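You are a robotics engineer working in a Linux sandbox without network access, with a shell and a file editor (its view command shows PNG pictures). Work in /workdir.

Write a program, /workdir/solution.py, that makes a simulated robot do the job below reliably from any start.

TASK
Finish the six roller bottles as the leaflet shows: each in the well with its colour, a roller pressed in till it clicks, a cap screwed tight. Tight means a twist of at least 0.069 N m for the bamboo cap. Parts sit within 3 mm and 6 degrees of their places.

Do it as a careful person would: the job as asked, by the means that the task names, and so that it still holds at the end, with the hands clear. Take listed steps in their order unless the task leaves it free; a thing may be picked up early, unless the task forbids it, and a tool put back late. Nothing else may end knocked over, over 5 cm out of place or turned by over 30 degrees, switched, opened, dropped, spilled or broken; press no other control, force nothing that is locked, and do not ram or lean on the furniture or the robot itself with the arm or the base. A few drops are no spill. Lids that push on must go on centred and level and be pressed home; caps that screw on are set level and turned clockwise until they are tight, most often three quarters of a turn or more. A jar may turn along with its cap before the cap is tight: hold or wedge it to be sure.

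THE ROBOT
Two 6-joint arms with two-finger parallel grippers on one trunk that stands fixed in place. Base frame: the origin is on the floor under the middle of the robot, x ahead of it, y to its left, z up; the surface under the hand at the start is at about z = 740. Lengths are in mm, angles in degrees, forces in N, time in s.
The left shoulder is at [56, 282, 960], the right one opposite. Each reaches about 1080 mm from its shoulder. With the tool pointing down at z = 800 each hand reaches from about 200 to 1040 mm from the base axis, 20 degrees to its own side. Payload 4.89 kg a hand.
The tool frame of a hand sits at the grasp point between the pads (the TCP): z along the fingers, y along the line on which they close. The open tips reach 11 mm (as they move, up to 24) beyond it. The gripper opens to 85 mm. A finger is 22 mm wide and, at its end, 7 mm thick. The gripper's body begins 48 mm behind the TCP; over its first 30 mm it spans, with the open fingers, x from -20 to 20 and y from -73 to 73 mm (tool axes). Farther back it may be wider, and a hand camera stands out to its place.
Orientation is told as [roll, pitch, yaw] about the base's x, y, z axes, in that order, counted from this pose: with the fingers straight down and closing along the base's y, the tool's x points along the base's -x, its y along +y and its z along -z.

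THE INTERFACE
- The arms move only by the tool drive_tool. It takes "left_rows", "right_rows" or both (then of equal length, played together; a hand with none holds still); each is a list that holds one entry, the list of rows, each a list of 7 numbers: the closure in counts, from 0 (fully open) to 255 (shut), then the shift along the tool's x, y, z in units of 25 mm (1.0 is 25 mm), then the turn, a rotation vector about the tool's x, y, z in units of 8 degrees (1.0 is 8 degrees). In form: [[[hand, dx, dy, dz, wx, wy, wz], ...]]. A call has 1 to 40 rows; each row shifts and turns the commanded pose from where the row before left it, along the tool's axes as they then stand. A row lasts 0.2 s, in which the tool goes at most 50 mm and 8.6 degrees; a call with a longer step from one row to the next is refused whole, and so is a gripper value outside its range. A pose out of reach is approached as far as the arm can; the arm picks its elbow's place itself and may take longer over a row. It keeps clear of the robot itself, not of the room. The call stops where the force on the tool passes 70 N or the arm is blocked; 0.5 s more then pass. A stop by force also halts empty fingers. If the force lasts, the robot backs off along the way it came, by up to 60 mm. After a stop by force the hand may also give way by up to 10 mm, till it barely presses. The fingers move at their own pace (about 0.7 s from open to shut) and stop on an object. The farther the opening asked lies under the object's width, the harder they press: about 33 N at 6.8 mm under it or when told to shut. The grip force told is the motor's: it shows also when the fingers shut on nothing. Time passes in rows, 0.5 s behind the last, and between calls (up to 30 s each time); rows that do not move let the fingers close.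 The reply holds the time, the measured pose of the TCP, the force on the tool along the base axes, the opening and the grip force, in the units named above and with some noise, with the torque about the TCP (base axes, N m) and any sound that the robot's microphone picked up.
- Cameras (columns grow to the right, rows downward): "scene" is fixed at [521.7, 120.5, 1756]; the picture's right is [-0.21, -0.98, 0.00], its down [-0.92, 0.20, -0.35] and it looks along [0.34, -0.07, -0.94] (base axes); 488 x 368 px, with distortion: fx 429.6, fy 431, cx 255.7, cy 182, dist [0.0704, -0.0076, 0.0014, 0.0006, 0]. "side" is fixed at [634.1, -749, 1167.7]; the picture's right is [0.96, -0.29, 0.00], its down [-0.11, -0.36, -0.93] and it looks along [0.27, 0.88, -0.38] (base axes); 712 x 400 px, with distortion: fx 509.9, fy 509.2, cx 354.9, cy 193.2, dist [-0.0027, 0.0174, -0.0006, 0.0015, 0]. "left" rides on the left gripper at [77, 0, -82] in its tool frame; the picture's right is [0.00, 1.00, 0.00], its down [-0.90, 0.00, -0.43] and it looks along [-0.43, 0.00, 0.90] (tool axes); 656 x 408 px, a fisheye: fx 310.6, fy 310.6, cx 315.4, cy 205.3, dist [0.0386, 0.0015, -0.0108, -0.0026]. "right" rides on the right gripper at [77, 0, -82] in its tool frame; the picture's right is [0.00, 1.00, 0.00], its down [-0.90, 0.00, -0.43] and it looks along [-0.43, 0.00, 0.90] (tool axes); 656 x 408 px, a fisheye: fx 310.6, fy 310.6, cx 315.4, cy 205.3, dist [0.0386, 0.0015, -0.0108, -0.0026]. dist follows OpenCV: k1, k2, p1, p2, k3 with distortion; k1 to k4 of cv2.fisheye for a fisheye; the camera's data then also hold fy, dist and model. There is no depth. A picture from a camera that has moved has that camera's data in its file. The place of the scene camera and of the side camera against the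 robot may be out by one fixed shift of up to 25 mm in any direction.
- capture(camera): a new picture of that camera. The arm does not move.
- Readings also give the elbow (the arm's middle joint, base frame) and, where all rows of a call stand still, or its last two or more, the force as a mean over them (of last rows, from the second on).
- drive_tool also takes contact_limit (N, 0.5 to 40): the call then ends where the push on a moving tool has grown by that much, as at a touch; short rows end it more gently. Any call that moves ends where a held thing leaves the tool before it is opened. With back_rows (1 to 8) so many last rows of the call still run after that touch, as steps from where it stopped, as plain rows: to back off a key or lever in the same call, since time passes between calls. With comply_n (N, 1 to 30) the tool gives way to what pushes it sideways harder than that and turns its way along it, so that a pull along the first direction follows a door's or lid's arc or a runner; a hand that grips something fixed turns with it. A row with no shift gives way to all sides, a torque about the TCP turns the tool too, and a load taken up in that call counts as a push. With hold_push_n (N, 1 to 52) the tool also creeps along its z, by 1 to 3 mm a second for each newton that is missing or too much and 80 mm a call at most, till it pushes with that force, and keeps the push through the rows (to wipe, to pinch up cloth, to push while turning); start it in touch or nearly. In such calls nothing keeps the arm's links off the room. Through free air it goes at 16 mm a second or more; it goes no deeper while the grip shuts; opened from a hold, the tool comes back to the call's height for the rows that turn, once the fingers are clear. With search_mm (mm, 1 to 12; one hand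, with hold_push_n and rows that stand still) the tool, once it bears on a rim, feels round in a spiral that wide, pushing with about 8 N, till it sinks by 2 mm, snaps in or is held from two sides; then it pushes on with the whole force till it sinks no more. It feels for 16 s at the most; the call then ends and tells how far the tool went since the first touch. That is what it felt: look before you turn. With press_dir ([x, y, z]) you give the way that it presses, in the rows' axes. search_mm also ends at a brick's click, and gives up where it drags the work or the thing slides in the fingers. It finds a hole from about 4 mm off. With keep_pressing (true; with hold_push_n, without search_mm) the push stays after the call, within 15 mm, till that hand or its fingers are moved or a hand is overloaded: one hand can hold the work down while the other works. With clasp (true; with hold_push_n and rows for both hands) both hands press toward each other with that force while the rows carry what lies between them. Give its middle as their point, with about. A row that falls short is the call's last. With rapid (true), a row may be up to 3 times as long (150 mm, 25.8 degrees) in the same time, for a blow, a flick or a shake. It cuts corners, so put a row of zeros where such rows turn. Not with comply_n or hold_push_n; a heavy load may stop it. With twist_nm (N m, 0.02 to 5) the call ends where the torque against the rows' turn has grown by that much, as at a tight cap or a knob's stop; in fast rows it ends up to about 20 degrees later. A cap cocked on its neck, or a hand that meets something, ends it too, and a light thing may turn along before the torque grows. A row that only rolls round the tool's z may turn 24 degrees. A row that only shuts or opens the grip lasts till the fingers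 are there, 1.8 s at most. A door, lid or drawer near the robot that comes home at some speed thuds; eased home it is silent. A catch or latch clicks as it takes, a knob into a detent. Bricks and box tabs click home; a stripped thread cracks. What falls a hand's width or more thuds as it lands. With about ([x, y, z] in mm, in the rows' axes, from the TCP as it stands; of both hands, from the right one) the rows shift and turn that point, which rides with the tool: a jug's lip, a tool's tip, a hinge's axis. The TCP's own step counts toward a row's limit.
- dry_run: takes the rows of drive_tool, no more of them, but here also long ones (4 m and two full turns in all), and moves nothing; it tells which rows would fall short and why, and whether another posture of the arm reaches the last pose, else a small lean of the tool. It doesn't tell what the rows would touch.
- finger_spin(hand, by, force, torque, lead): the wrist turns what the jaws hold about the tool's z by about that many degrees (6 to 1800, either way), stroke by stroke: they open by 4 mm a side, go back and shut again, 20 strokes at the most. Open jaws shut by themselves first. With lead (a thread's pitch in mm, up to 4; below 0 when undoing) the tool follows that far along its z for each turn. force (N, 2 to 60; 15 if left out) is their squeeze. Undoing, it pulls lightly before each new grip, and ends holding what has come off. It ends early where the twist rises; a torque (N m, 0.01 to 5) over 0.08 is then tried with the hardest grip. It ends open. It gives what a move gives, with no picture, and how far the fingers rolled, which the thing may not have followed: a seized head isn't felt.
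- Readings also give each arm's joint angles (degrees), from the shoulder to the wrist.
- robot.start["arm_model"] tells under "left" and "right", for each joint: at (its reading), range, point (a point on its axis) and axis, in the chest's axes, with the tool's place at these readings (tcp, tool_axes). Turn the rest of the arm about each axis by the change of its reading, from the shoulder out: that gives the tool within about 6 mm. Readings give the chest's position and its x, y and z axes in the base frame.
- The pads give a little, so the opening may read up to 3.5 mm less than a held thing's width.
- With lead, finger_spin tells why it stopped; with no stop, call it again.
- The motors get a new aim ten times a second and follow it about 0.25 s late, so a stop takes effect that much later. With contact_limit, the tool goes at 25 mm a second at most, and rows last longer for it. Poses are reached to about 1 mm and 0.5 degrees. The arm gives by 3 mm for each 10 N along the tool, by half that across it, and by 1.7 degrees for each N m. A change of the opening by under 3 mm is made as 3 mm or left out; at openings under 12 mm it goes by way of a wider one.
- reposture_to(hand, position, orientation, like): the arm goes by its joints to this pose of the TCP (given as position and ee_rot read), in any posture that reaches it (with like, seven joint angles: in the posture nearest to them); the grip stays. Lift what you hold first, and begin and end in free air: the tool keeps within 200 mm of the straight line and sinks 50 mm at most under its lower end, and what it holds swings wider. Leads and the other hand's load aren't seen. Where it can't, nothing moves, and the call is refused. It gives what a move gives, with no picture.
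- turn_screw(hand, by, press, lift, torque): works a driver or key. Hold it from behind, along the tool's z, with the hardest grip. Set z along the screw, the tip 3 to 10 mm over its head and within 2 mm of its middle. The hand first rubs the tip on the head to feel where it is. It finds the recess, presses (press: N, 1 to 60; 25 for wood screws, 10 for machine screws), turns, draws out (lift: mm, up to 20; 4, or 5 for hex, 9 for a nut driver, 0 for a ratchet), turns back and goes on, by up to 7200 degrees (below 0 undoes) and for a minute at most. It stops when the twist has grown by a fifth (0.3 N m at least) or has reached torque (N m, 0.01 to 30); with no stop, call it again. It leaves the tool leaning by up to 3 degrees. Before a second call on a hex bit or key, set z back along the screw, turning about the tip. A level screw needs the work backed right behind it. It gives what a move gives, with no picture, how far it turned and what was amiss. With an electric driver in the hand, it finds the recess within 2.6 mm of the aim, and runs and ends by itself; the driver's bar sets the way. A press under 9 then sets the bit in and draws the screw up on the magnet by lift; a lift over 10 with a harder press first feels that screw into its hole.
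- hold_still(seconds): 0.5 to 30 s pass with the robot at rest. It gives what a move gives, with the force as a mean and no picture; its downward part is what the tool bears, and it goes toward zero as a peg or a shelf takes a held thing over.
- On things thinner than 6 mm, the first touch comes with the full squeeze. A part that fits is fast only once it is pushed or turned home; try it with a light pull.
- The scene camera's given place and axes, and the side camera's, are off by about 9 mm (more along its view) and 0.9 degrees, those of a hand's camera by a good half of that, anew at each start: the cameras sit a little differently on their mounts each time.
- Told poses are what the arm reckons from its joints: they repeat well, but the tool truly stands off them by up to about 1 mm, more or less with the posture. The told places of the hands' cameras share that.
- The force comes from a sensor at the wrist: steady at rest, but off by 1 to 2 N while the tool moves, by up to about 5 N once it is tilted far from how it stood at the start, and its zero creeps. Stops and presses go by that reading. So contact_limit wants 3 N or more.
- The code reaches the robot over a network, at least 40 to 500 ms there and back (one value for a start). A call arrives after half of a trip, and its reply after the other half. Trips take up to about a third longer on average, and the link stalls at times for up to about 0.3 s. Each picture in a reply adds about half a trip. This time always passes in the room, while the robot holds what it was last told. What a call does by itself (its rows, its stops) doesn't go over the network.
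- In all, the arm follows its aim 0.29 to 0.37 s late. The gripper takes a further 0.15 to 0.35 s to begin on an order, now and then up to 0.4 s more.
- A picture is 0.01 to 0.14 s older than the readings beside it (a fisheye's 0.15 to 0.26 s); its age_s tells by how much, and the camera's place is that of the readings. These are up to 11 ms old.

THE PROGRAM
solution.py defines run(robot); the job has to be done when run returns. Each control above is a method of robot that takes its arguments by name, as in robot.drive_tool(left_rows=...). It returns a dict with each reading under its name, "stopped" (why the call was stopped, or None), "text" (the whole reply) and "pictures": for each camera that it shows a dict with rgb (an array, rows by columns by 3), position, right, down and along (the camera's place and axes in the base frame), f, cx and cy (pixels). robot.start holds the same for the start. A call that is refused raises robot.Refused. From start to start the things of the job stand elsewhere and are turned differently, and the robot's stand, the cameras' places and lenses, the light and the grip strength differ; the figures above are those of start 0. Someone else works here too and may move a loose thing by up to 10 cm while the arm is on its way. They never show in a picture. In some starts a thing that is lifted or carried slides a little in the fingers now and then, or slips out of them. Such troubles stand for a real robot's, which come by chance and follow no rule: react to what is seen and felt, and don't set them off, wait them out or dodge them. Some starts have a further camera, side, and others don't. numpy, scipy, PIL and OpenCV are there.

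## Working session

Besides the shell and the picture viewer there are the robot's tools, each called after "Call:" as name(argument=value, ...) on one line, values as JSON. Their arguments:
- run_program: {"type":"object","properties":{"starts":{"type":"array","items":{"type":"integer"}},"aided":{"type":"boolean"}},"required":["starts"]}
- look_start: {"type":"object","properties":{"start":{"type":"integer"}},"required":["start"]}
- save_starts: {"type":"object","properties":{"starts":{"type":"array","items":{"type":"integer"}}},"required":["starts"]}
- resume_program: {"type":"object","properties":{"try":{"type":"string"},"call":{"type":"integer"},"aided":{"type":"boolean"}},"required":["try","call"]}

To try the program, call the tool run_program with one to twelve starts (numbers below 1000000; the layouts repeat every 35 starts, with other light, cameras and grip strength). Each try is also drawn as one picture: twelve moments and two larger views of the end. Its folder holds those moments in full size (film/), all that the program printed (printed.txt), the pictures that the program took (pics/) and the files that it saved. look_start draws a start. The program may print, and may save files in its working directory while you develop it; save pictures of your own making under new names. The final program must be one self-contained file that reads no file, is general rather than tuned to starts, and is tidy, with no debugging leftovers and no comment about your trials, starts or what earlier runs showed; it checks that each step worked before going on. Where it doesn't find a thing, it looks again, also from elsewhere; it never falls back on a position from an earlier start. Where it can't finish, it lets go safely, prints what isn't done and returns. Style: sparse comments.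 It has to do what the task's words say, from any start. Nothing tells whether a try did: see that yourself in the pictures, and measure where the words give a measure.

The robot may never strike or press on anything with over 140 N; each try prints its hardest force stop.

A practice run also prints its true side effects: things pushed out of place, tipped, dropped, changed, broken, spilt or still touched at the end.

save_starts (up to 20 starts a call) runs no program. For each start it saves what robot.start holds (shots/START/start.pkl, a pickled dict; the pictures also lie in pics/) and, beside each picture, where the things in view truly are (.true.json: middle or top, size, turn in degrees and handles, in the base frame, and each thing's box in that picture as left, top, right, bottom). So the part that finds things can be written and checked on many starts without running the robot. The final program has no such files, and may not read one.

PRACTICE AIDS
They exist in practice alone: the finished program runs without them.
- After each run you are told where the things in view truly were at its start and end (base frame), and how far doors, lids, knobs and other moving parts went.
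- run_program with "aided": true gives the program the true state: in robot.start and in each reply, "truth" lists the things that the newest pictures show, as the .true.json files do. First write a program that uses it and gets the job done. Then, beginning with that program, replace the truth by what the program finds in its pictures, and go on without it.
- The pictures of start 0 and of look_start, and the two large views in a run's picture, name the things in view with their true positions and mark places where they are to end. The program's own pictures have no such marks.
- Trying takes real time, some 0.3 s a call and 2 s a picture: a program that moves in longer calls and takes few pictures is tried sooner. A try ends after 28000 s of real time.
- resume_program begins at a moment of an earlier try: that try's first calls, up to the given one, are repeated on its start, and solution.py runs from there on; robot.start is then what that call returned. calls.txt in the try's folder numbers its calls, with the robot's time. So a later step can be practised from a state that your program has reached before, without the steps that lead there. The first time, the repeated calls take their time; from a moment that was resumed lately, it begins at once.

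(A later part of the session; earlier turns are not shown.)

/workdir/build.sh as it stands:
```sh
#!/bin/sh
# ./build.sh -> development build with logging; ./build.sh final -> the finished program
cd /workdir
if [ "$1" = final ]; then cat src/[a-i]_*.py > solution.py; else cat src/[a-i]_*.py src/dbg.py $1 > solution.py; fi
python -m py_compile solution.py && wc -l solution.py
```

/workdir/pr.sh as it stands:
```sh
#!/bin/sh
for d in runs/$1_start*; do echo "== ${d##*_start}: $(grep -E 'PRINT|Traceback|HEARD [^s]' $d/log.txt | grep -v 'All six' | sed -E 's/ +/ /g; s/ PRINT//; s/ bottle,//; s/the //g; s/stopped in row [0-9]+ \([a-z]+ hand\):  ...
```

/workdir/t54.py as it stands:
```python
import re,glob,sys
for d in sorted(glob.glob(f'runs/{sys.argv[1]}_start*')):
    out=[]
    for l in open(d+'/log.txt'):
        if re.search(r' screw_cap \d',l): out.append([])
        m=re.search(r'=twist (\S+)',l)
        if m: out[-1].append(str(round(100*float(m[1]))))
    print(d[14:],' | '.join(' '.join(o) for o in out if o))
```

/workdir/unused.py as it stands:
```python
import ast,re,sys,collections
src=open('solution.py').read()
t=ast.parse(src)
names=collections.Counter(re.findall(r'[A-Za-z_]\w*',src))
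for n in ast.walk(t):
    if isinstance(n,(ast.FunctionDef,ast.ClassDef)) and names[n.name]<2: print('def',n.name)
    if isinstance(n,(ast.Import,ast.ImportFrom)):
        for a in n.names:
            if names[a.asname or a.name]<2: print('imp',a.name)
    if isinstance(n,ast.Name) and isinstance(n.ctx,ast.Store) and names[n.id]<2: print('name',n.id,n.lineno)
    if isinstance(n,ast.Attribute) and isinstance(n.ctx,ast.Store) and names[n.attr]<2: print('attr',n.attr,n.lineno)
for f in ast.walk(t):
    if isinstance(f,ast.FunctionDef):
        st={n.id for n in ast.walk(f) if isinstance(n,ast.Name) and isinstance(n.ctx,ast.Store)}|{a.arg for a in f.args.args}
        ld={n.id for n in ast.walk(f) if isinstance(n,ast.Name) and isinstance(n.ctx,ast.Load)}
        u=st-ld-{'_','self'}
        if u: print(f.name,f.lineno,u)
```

Call:
run_program(starts=[257,263,264,265,266,267,268,269], aided=true)

```text
start 257: the program ran to its end; ended at 1722 s after 885 calls; force stops 0; side effects: none; picture: runs/037_start257/film.png
truly, at the start (base frame, mm): bottle block middle [823.0, 199.0, 752.0], turned 141.0 degrees; purple roller bottle middle [926.0, 525.0, 772.0], turned 143.0 degrees; blue roller bottle middle [754.0, 486.0, 780.0], turned 164.0 degrees; green roller bottle middle [917.0, 478.0, 750.0], turned 86.0 degrees; yellow roller bottle middle [915.0, 435.0, 750.0], turned -92.0 degrees; orange roller bottle middle [836.0, 380.0, 780.0], turned 150.0 degrees; pink roller bottle middle [773.0, 554.0, 780.0], turned -36.0 degrees; steel roller middle [691.0, -101.0, 755.0], turned 135.0 degrees; bamboo cap middle [737.0, -226.0, 750.0], turned 35.0 degrees; steel roller middle [767.0, 65.0, 747.0], turned 55.0 degrees; bamboo cap middle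 [981.0, -145.0, 750.0], turned -110.0 degrees; steel roller middle [667.0, -94.0, 747.0], turned 125.0 degrees; bamboo cap middle [835.0, 59.0, 755.0], turned 49.0 degrees; steel roller middle [823.0, -203.0, 747.0], turned -127.0 degrees; bamboo cap middle [915.0, 62.0, 754.0], turned 99.0 degrees; steel roller middle [927.0, -11.0, 755.0], turned 166.0 degrees
truly, at the end (base frame, mm): bottle block middle [824.0, 199.0, 752.0], turned 140.0 degrees; purple roller bottle middle [896.0, 129.0, 778.0], turned 97.0 degrees; blue roller bottle middle [865.0, 155.0, 778.0], turned 77.0 degrees; green roller bottle middle [834.0, 180.0, 778.0], turned -27.0 degrees; yellow roller bottle middle [803.0, 206.0, 778.0], turned 138.0 degrees; orange roller bottle middle [774.0, 232.0, 778.0], turned 95.0 degrees; pink roller bottle middle [743.0, 258.0, 778.0], turned -107.0 degrees; steel roller middle [865.0, 155.0, 814.0], turned 75.0 degrees; bamboo cap middle [896.0, 129.0, 815.0], turned 113.0 degrees; steel roller middle [834.0, 180.0, 814.0], turned 131.0 degrees; bamboo cap middle [743.0, 258.0, 815.0], turned 105.0 degrees; steel roller middle [896.0, 129.0, 814.0], turned 87.0 degrees; bamboo cap middle [865.0, 155.0, 815.0], turned -45.0 degrees; steel roller middle [803.0, 206.0, 814.0], turned -93.0 degrees; bamboo cap middle [803.0, 206.0, 815.0], turned 111.0 degrees; steel roller middle [774.0, 232.0, 814.0], turned 156.0 degrees
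All six bottles are finished.

start 263: the program ran to its end; ended at 1541 s after 820 calls; force stops 0; side effects: none; picture: runs/037_start263/film.png
truly, at the start (base frame, mm): bottle block middle [754.0, 51.0, 752.0], turned -80.0 degrees; purple roller bottle middle [823.0, 291.0, 780.0], turned -130.0 degrees; blue roller bottle middle [881.0, 491.0, 750.0], turned -4.0 degrees; green roller bottle middle [797.0, 366.0, 780.0], turned -99.0 degrees; yellow roller bottle middle [810.0, 240.0, 780.0], turned -141.0 degrees; orange roller bottle middle [937.0, 313.0, 780.0], turned -162.0 degrees; pink roller bottle middle [931.0, 180.0, 750.0], turned -1.0 degrees; steel roller middle [655.0, -211.0, 747.0], turned 139.0 degrees; bamboo cap middle [873.0, -141.0, 758.0], turned 152.0 degrees; steel roller middle [644.0, -301.0, 747.0], turned -75.0 degrees; bamboo cap middle [783.0, -322.0, 758.0], turned 165.0 degrees; steel roller middle [739.0, -334.0, 755.0], turned -146.0 degrees; bamboo cap middle [831.0, -52.0, 750.0], turned -76.0 degrees; steel roller middle [863.0, -305.0, 755.0], turned -12.0 degrees; bamboo cap middle [797.0, -260.0, 758.0], turned 178.0 degrees; steel roller middle [955.0, -186.0, 747.0], turned 17.0 degrees
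truly, at the end (base frame, mm): bottle block middle [754.0, 51.0, 752.0], turned -80.0 degrees; purple roller bottle middle [744.0, 152.0, 778.0], turned 113.0 degrees; blue roller bottle middle [751.0, 112.0, 778.0], turned -23.0 degrees; green roller bottle middle [757.0, 73.0, 778.0], turned 114.0 degrees; yellow roller bottle middle [764.0, 33.0, 778.0], turned -93.0 degrees; orange roller bottle middle [771.0, -6.0, 778.0], turned 89.0 degrees; pink roller bottle middle [778.0, -46.0, 778.0], turned 45.0 degrees; steel roller middle [757.0, 73.0, 814.0], turned 37.0 degrees; bamboo cap middle [778.0, -46.0, 815.0], turned -158.0 degrees; steel roller middle [744.0, 152.0, 814.0], turned -72.0 degrees; bamboo cap middle [744.0, 152.0, 815.0], turned -120.0 degrees; steel roller middle [751.0, 112.0, 814.0], turned -120.0 degrees; bamboo cap middle [764.0, 33.0, 815.0], turned -24.0 degrees; steel roller middle [764.0, 33.0, 814.0], turned -170.0 degrees; bamboo cap middle [757.0, 73.0, 815.0], turned -118.0 degrees; steel roller middle [771.0, -6.0, 814.0], turned 80.0 degrees
All six bottles are finished.

start 264: the program ran to its end; ended at 1838 s after 804 calls; force stops 0; side effects: none; picture: runs/037_start264/film.png
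truly, at the start (base frame, mm): bottle block middle [891.0, 161.0, 752.0], turned 133.0 degrees; purple roller bottle middle [926.0, 542.0, 780.0], turned -25.0 degrees; blue roller bottle middle [973.0, 514.0, 780.0], turned 96.0 degrees; green roller bottle middle [978.0, 386.0, 780.0], turned 12.0 degrees; yellow roller bottle middle [863.0, 383.0, 780.0], turned -170.0 degrees; orange roller bottle middle [818.0, 335.0, 780.0], turned 136.0 degrees; pink roller bottle middle [851.0, 558.0, 780.0], turned 34.0 degrees; steel roller middle [717.0, -38.0, 747.0], turned 13.0 degrees; bamboo cap middle [951.0, -226.0, 758.0], turned 13.0 degrees; steel roller middle [722.0, -258.0, 747.0], turned -9.0 degrees; bamboo cap middle [884.0, -298.0, 750.0], turned 84.0 degrees; steel roller middle [682.0, -189.0, 747.0], turned 124.0 degrees; bamboo cap middle [835.0, -225.0, 758.0], turned 68.0 degrees; steel roller middle [932.0, -134.0, 755.0], turned 27.0 degrees; bamboo cap middle [1007.0, -186.0, 755.0], turned 0.0 degrees; steel roller middle [868.0, -90.0, 755.0], turned -89.0 degrees
truly, at the end (base frame, mm): bottle block middle [889.0, 161.0, 752.0], turned 132.0 degrees; purple roller bottle middle [951.0, 82.0, 778.0], turned -84.0 degrees; blue roller bottle middle [924.0, 112.0, 778.0], turned 23.0 degrees; green roller bottle middle [897.0, 141.0, 778.0], turned -66.0 degrees; yellow roller bottle middle [870.0, 171.0, 778.0], turned 115.0 degrees; orange roller bottle middle [843.0, 200.0, 778.0], turned 35.0 degrees; pink roller bottle middle [817.0, 230.0, 778.0], turned -85.0 degrees; steel roller middle [924.0, 112.0, 814.0], turned -58.0 degrees; bamboo cap middle [870.0, 171.0, 815.0], turned 68.0 degrees; steel roller middle [817.0, 230.0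, 814.0], turned -56.0 degrees; bamboo cap middle [897.0, 141.0, 815.0], turned 108.0 degrees; steel roller middle [951.0, 82.0, 814.0], turned 81.0 degrees; bamboo cap middle [951.0, 82.0, 815.0], turned -94.0 degrees; steel roller middle [870.0, 171.0, 814.0], turned 156.0 degrees; bamboo cap middle [843.0, 200.0, 815.0], turned 146.0 degrees; steel roller middle [897.0, 141.0, 814.0], turned 46.0 degrees
All six bottles are finished.

start 265: the program ran to its end; ended at 1549 s after 761 calls; force stops 0; side effects: none; picture: runs/037_start265/film.png
truly, at the start (base frame, mm): bottle block middle [739.0, 104.0, 752.0], turned -160.0 degrees; purple roller bottle middle [799.0, 280.0, 780.0], turned 23.0 degrees; blue roller bottle middle [807.0, 504.0, 780.0], turned 11.0 degrees; green roller bottle middle [805.0, 366.0, 780.0], turned 114.0 degrees; yellow roller bottle middle [750.0, 281.0, 780.0], turned 119.0 degrees; orange roller bottle middle [881.0, 228.0, 750.0], turned 175.0 degrees; pink roller bottle middle [862.0, 481.0, 780.0], turned -44.0 degrees; steel roller middle [677.0, -127.0, 747.0], turned -165.0 degrees; bamboo cap middle [869.0, -109.0, 758.0], turned 166.0 degrees; steel roller middle [639.0, -71.0, 747.0], turned -52.0 degrees; bamboo cap middle [814.0, 4.0, 750.0], turned -86.0 degrees; steel roller middle [658.0, -197.0, 747.0], turned 165.0 degrees; bamboo cap middle [858.0, -203.0, 758.0], turned -142.0 degrees; steel roller middle [866.0, -24.0, 747.0], turned 178.0 degrees; bamboo cap middle [839.0, -280.0, 758.0], turned -3.0 degrees; steel roller middle [941.0, -270.0, 755.0], turned 174.0 degrees
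truly, at the end (base frame, mm): bottle block middle [739.0, 105.0, 752.0], turned -159.0 degrees; purple roller bottle middle [835.0, 134.0, 778.0], turned -105.0 degrees; blue roller bottle middle [798.0, 120.0, 778.0], turned -177.0 degrees; green roller bottle middle [760.0, 106.0, 778.0], turned -84.0 degrees; yellow roller bottle middle [723.0, 92.0, 778.0], turned -60.0 degrees; orange roller bottle middle [685.0, 77.0, 778.0], turned -150.0 degrees; pink roller bottle middle [647.0, 64.0, 778.0], turned 102.0 degrees; steel roller middle [835.0, 134.0, 814.0], turned 119.0 degrees; bamboo cap middle [685.0, 77.0, 815.0], turned 37.0 degrees; steel roller middle [685.0, 77.0, 814.0], turned 66.0 degrees; bamboo cap middle [798.0, 120.0, 815.0], turned -163.0 degrees; steel roller middle [798.0, 120.0, 814.0], turned -27.0 degrees; bamboo cap middle [723.0, 92.0, 815.0], turned 145.0 degrees; steel roller middle [647.0, 64.0, 814.0], turned -86.0 degrees; bamboo cap middle [760.0, 106.0, 815.0], turned 151.0 degrees; steel roller middle [723.0, 92.0, 814.0], turned -134.0 degrees
All six bottles are finished.

start 266: the program ran to its end; ended at 1544 s after 750 calls; force stops 0; side effects: none; picture: runs/037_start266/film.png
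truly, at the start (base frame, mm): bottle block middle [783.0, 141.0, 752.0], turned -4.0 degrees; purple roller bottle middle [885.0, 459.0, 780.0], turned -72.0 degrees; blue roller bottle middle [801.0, 404.0, 780.0], turned 161.0 degrees; green roller bottle middle [940.0, 362.0, 780.0], turned 107.0 degrees; yellow roller bottle middle [887.0, 528.0, 780.0], turned 47.0 degrees; orange roller bottle middle [899.0, 397.0, 780.0], turned 83.0 degrees; pink roller bottle middle [934.0, 422.0, 780.0], turned -164.0 degrees; steel roller middle [704.0, 12.0, 747.0], turned -177.0 degrees; bamboo cap middle [952.0, 55.0, 750.0], turned -55.0 degrees; steel roller middle [684.0, -178.0, 747.0], turned 47.0 degrees; bamboo cap middle [1029.0, -58.0, 750.0], turned 45.0 degrees; steel roller middle [686.0, -160.0, 747.0], turned -110.0 degrees; bamboo cap middle [802.0, -125.0, 758.0], turned 2.0 degrees; steel roller middle [883.0, -148.0, 755.0], turned 93.0 degrees; bamboo cap middle [925.0, -161.0, 758.0], turned 133.0 degrees; steel roller middle [885.0, -228.0, 755.0], turned 164.0 degrees
truly, at the end (base frame, mm): bottle block middle [783.0, 139.0, 752.0], turned -5.0 degrees; purple roller bottle middle [684.0, 156.0, 778.0], turned -52.0 degrees; blue roller bottle middle [724.0, 151.0, 778.0], turned 118.0 degrees; green roller bottle middle [764.0, 147.0, 778.0], turned 73.0 degrees; yellow roller bottle middle [803.0, 144.0, 778.0], turned -5.0 degrees; orange roller bottle middle [843.0, 140.0, 778.0], turned 34.0 degrees; pink roller bottle middle [883.0, 136.0, 778.0], turned 114.0 degrees; steel roller middle [803.0, 144.0, 814.0], turned 156.0 degrees; bamboo cap middle [843.0, 140.0, 815.0], turned -120.0 degrees; steel roller middle [684.0, 156.0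, 814.0], turned 5.0 degrees; bamboo cap middle [883.0, 136.0, 815.0], turned 109.0 degrees; steel roller middle [843.0, 140.0, 814.0], turned -70.0 degrees; bamboo cap middle [724.0, 151.0, 815.0], turned -21.0 degrees; steel roller middle [724.0, 151.0, 814.0], turned -24.0 degrees; bamboo cap middle [803.0, 144.0, 815.0], turned 75.0 degrees; steel roller middle [764.0, 147.0, 814.0], turned 27.0 degrees
All six bottles are finished.

start 267: the program ran to its end; ended at 1549 s after 831 calls; force stops 0; side effects: none; picture: runs/037_start267/film.png
truly, at the start (base frame, mm): bottle block middle [838.0, 157.0, 752.0], turned -24.0 degrees; purple roller bottle middle [819.0, 311.0, 780.0], turned -180.0 degrees; blue roller bottle middle [913.0, 228.0, 750.0], turned 0.0 degrees; green roller bottle middle [802.0, 260.0, 772.0], turned 178.0 degrees; yellow roller bottle middle [875.0, 492.0, 780.0], turned -167.0 degrees; orange roller bottle middle [939.0, 504.0, 780.0], turned 155.0 degrees; pink roller bottle middle [940.0, 331.0, 780.0], turned -81.0 degrees; steel roller middle [739.0, -228.0, 755.0], turned -147.0 degrees; bamboo cap middle [798.0, -91.0, 758.0], turned -158.0 degrees; steel roller middle [679.0, -289.0, 751.0], turned 58.0 degrees; bamboo cap middle [925.0, -37.0, 754.0], turned 101.0 degrees; steel roller middle [744.0, -151.0, 755.0], turned -54.0 degrees; bamboo cap middle [915.0, -275.0, 758.0], turned 115.0 degrees; steel roller middle [878.0, -171.0, 755.0], turned 28.0 degrees; bamboo cap middle [1011.0, -154.0, 750.0], turned 39.0 degrees; steel roller middle [847.0, -18.0, 747.0], turned -85.0 degrees
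truly, at the end (base frame, mm): bottle block middle [838.0, 157.0, 752.0], turned -24.0 degrees; purple roller bottle middle [749.0, 205.0, 778.0], turned 132.0 degrees; blue roller bottle middle [786.0, 188.0, 778.0], turned 88.0 degrees; green roller bottle middle [822.0, 172.0, 778.0], turned 98.0 degrees; yellow roller bottle middle [859.0, 156.0, 778.0], turned 138.0 degrees; orange roller bottle middle [896.0, 139.0, 778.0], turned 66.0 degrees; pink roller bottle middle [932.0, 123.0, 778.0], turned -153.0 degrees; steel roller middle [749.0, 205.0, 814.0], turned -67.0 degrees; bamboo cap middle [749.0, 205.0, 815.0], turned 161.0 degrees; steel roller middle [822.0, 172.0, 814.0], turned -58.0 degrees; bamboo cap middle [859.0, 156.0, 815.0], turned -126.0 degrees; steel roller middle [786.0, 188.0, 814.0], turned -164.0 degrees; bamboo cap middle [822.0, 172.0, 815.0], turned -121.0 degrees; steel roller middle [859.0, 156.0, 814.0], turned 10.0 degrees; bamboo cap middle [932.0, 123.0, 815.0], turned -124.0 degrees; steel roller middle [896.0, 139.0, 814.0], turned -4.0 degrees
All six bottles are finished.

start 268: the program ran to its end; ended at 1484 s after 774 calls; force stops 0; side effects: none; picture: runs/037_start268/film.png
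truly, at the start (base frame, mm): bottle block middle [832.0, -94.0, 752.0], turned 157.0 degrees; purple roller bottle middle [882.0, 156.0, 780.0], turned -124.0 degrees; blue roller bottle middle [975.0, 375.0, 772.0], turned -115.0 degrees; green roller bottle middle [876.0, 280.0, 780.0], turned -68.0 degrees; yellow roller bottle middle [907.0, 338.0, 780.0], turned -54.0 degrees; orange roller bottle middle [986.0, 260.0, 780.0], turned -1.0 degrees; pink roller bottle middle [981.0, 195.0, 780.0], turned -100.0 degrees; steel roller middle [702.0, -286.0, 747.0], turned 171.0 degrees; bamboo cap middle [794.0, -251.0, 758.0], turned -172.0 degrees; steel roller middle [729.0, -438.0, 750.0], turned 57.0 degrees; bamboo cap middle [946.0, -301.0, 758.0], turned 115.0 degrees; steel roller middle [770.0, -414.0, 755.0], turned 77.0 degrees; bamboo cap middle [874.0, -237.0, 758.0], turned 142.0 degrees; steel roller middle [837.0, -500.0, 747.0], turned 123.0 degrees; bamboo cap middle [863.0, -292.0, 758.0], turned 138.0 degrees; steel roller middle [926.0, -474.0, 747.0], turned 11.0 degrees
truly, at the end (base frame, mm): bottle block middle [831.0, -94.0, 752.0], turned 157.0 degrees; purple roller bottle middle [920.0, -140.0, 778.0], turned -136.0 degrees; blue roller bottle middle [883.0, -125.0, 778.0], turned -180.0 degrees; green roller bottle middle [846.0, -109.0, 778.0], turned -145.0 degrees; yellow roller bottle middle [810.0, -93.0, 778.0], turned -129.0 degrees; orange roller bottle middle [774.0, -77.0, 778.0], turned -32.0 degrees; pink roller bottle middle [736.0, -61.0, 778.0], turned -135.0 degrees; steel roller middle [846.0, -109.0, 814.0], turned -125.0 degrees; bamboo cap middle [920.0, -140.0, 815.0], turned -134.0 degrees; steel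 roller middle [736.0, -61.0, 814.0], turned -112.0 degrees; bamboo cap middle [774.0, -77.0, 815.0], turned -80.0 degrees; steel roller middle [920.0, -140.0, 814.0], turned -76.0 degrees; bamboo cap middle [846.0, -109.0, 815.0], turned 103.0 degrees; steel roller middle [810.0, -93.0, 814.0], turned 142.0 degrees; bamboo cap middle [883.0, -125.0, 815.0], turned 101.0 degrees; steel roller middle [883.0, -125.0, 814.0], turned -178.0 degrees
All six bottles are finished.

start 269: the program ran to its end; ended at 1429 s after 781 calls; force stops 0; side effects: none; picture: runs/037_start269/film.png
truly, at the start (base frame, mm): bottle block middle [883.0, 69.0, 752.0], turned -47.0 degrees; purple roller bottle middle [1005.0, 208.0, 772.0], turned -20.0 degrees; blue roller bottle middle [953.0, 343.0, 780.0], turned 23.0 degrees; green roller bottle middle [926.0, 464.0, 780.0], turned 147.0 degrees; yellow roller bottle middle [834.0, 235.0, 780.0], turned -87.0 degrees; orange roller bottle middle [814.0, 471.0, 780.0], turned -121.0 degrees; pink roller bottle middle [985.0, 386.0, 780.0], turned -123.0 degrees; steel roller middle [705.0, -300.0, 747.0], turned 54.0 degrees; bamboo cap middle [938.0, -341.0, 758.0], turned 147.0 degrees; steel roller middle [677.0, -147.0, 747.0], turned 18.0 degrees; bamboo cap middle [824.0, -319.0, 758.0], turned 116.0 degrees; steel roller middle [785.0, -113.0, 755.0], turned 77.0 degrees; bamboo cap middle [880.0, -175.0, 758.0], turned 35.0 degrees; steel roller middle [980.0, -351.0, 755.0], turned -89.0 degrees; bamboo cap middle [1039.0, -375.0, 750.0], turned -65.0 degrees; steel roller middle [961.0, -279.0, 755.0], turned 89.0 degrees
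truly, at the end (base frame, mm): bottle block middle [882.0, 68.0, 752.0], turned -48.0 degrees; purple roller bottle middle [820.0, 148.0, 778.0], turned -44.0 degrees; blue roller bottle middle [847.0, 118.0, 778.0], turned -54.0 degrees; green roller bottle middle [873.0, 88.0, 778.0], turned 31.0 degrees; yellow roller bottle middle [900.0, 58.0, 778.0], turned 152.0 degrees; orange roller bottle middle [926.0, 28.0, 778.0], turned 123.0 degrees; pink roller bottle middle [954.0, -2.0, 778.0], turned 164.0 degrees; steel roller middle [820.0, 148.0, 814.0], turned 111.0 degrees; bamboo cap middle [926.0, 28.0, 815.0], turned -85.0 degrees; steel roller middle [926.0, 28.0, 814.0], turned 116.0 degrees; bamboo cap middle [820.0, 148.0, 815.0], turned -91.0 degrees; steel roller middle [847.0, 118.0, 814.0], turned -127.0 degrees; bamboo cap middle [873.0, 88.0, 815.0], turned -102.0 degrees; steel roller middle [954.0, -2.0, 814.0], turned -128.0 degrees; bamboo cap middle [954.0, -2.0, 815.0], turned 93.0 degrees; steel roller middle [873.0, 88.0, 814.0], turned -126.0 degrees
All six bottles are finished.
```

```bash
cd /workdir && ./pr.sh 037 | head -80; python t54.py 037 | head -40
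```

```text
== 257:  157 yellow seating: yellow bottle is not in fingers; 431 pink roller: roller is not in fingers;
== 263: 
== 264:  38 getting ready: block's marks were not seen well;
== 265: 
== 266: 
== 267:  271 green roller: roller is not in fingers;
== 268:  315 orange roller: roller is not in fingers;
== 269: 
257 10 19 | 25 32 | 8 19 23 | 23 33 | 32 19 | 26 11
263 27 7 25 | 12 21 | 23 18 | 17 25 | 23 4 24 | 28 19
264 22 25 | 14 19 | 15 11 | 16 20 | 17 12 | 22 23
265 10 16 | 26 16 | 8 16 17 | 13 21 | 27 8 22 | 22 13
266 24 9 22 | 18 10 24 | 23 27 | 20 29 | 25 9 22 | 18 14
267 13 22 | 25 17 | 23 22 | 24 18 | 22 27 | 15 20
268 24 21 | 16 13 | 11 12 | 19 27 | 15 20 | 14 21
269 19 11 | 29 15 | 8 15 18 | 11 20 | 16 24 | 11 18
```

```bash
cd /workdir && diff -r src src_v7 && echo same; ./build.sh final && wc -l solution.py && awk 'length>120' solution.py; python unused.py
```

```text
same
1650 solution.py
1650 solution.py
def __post_init__
```

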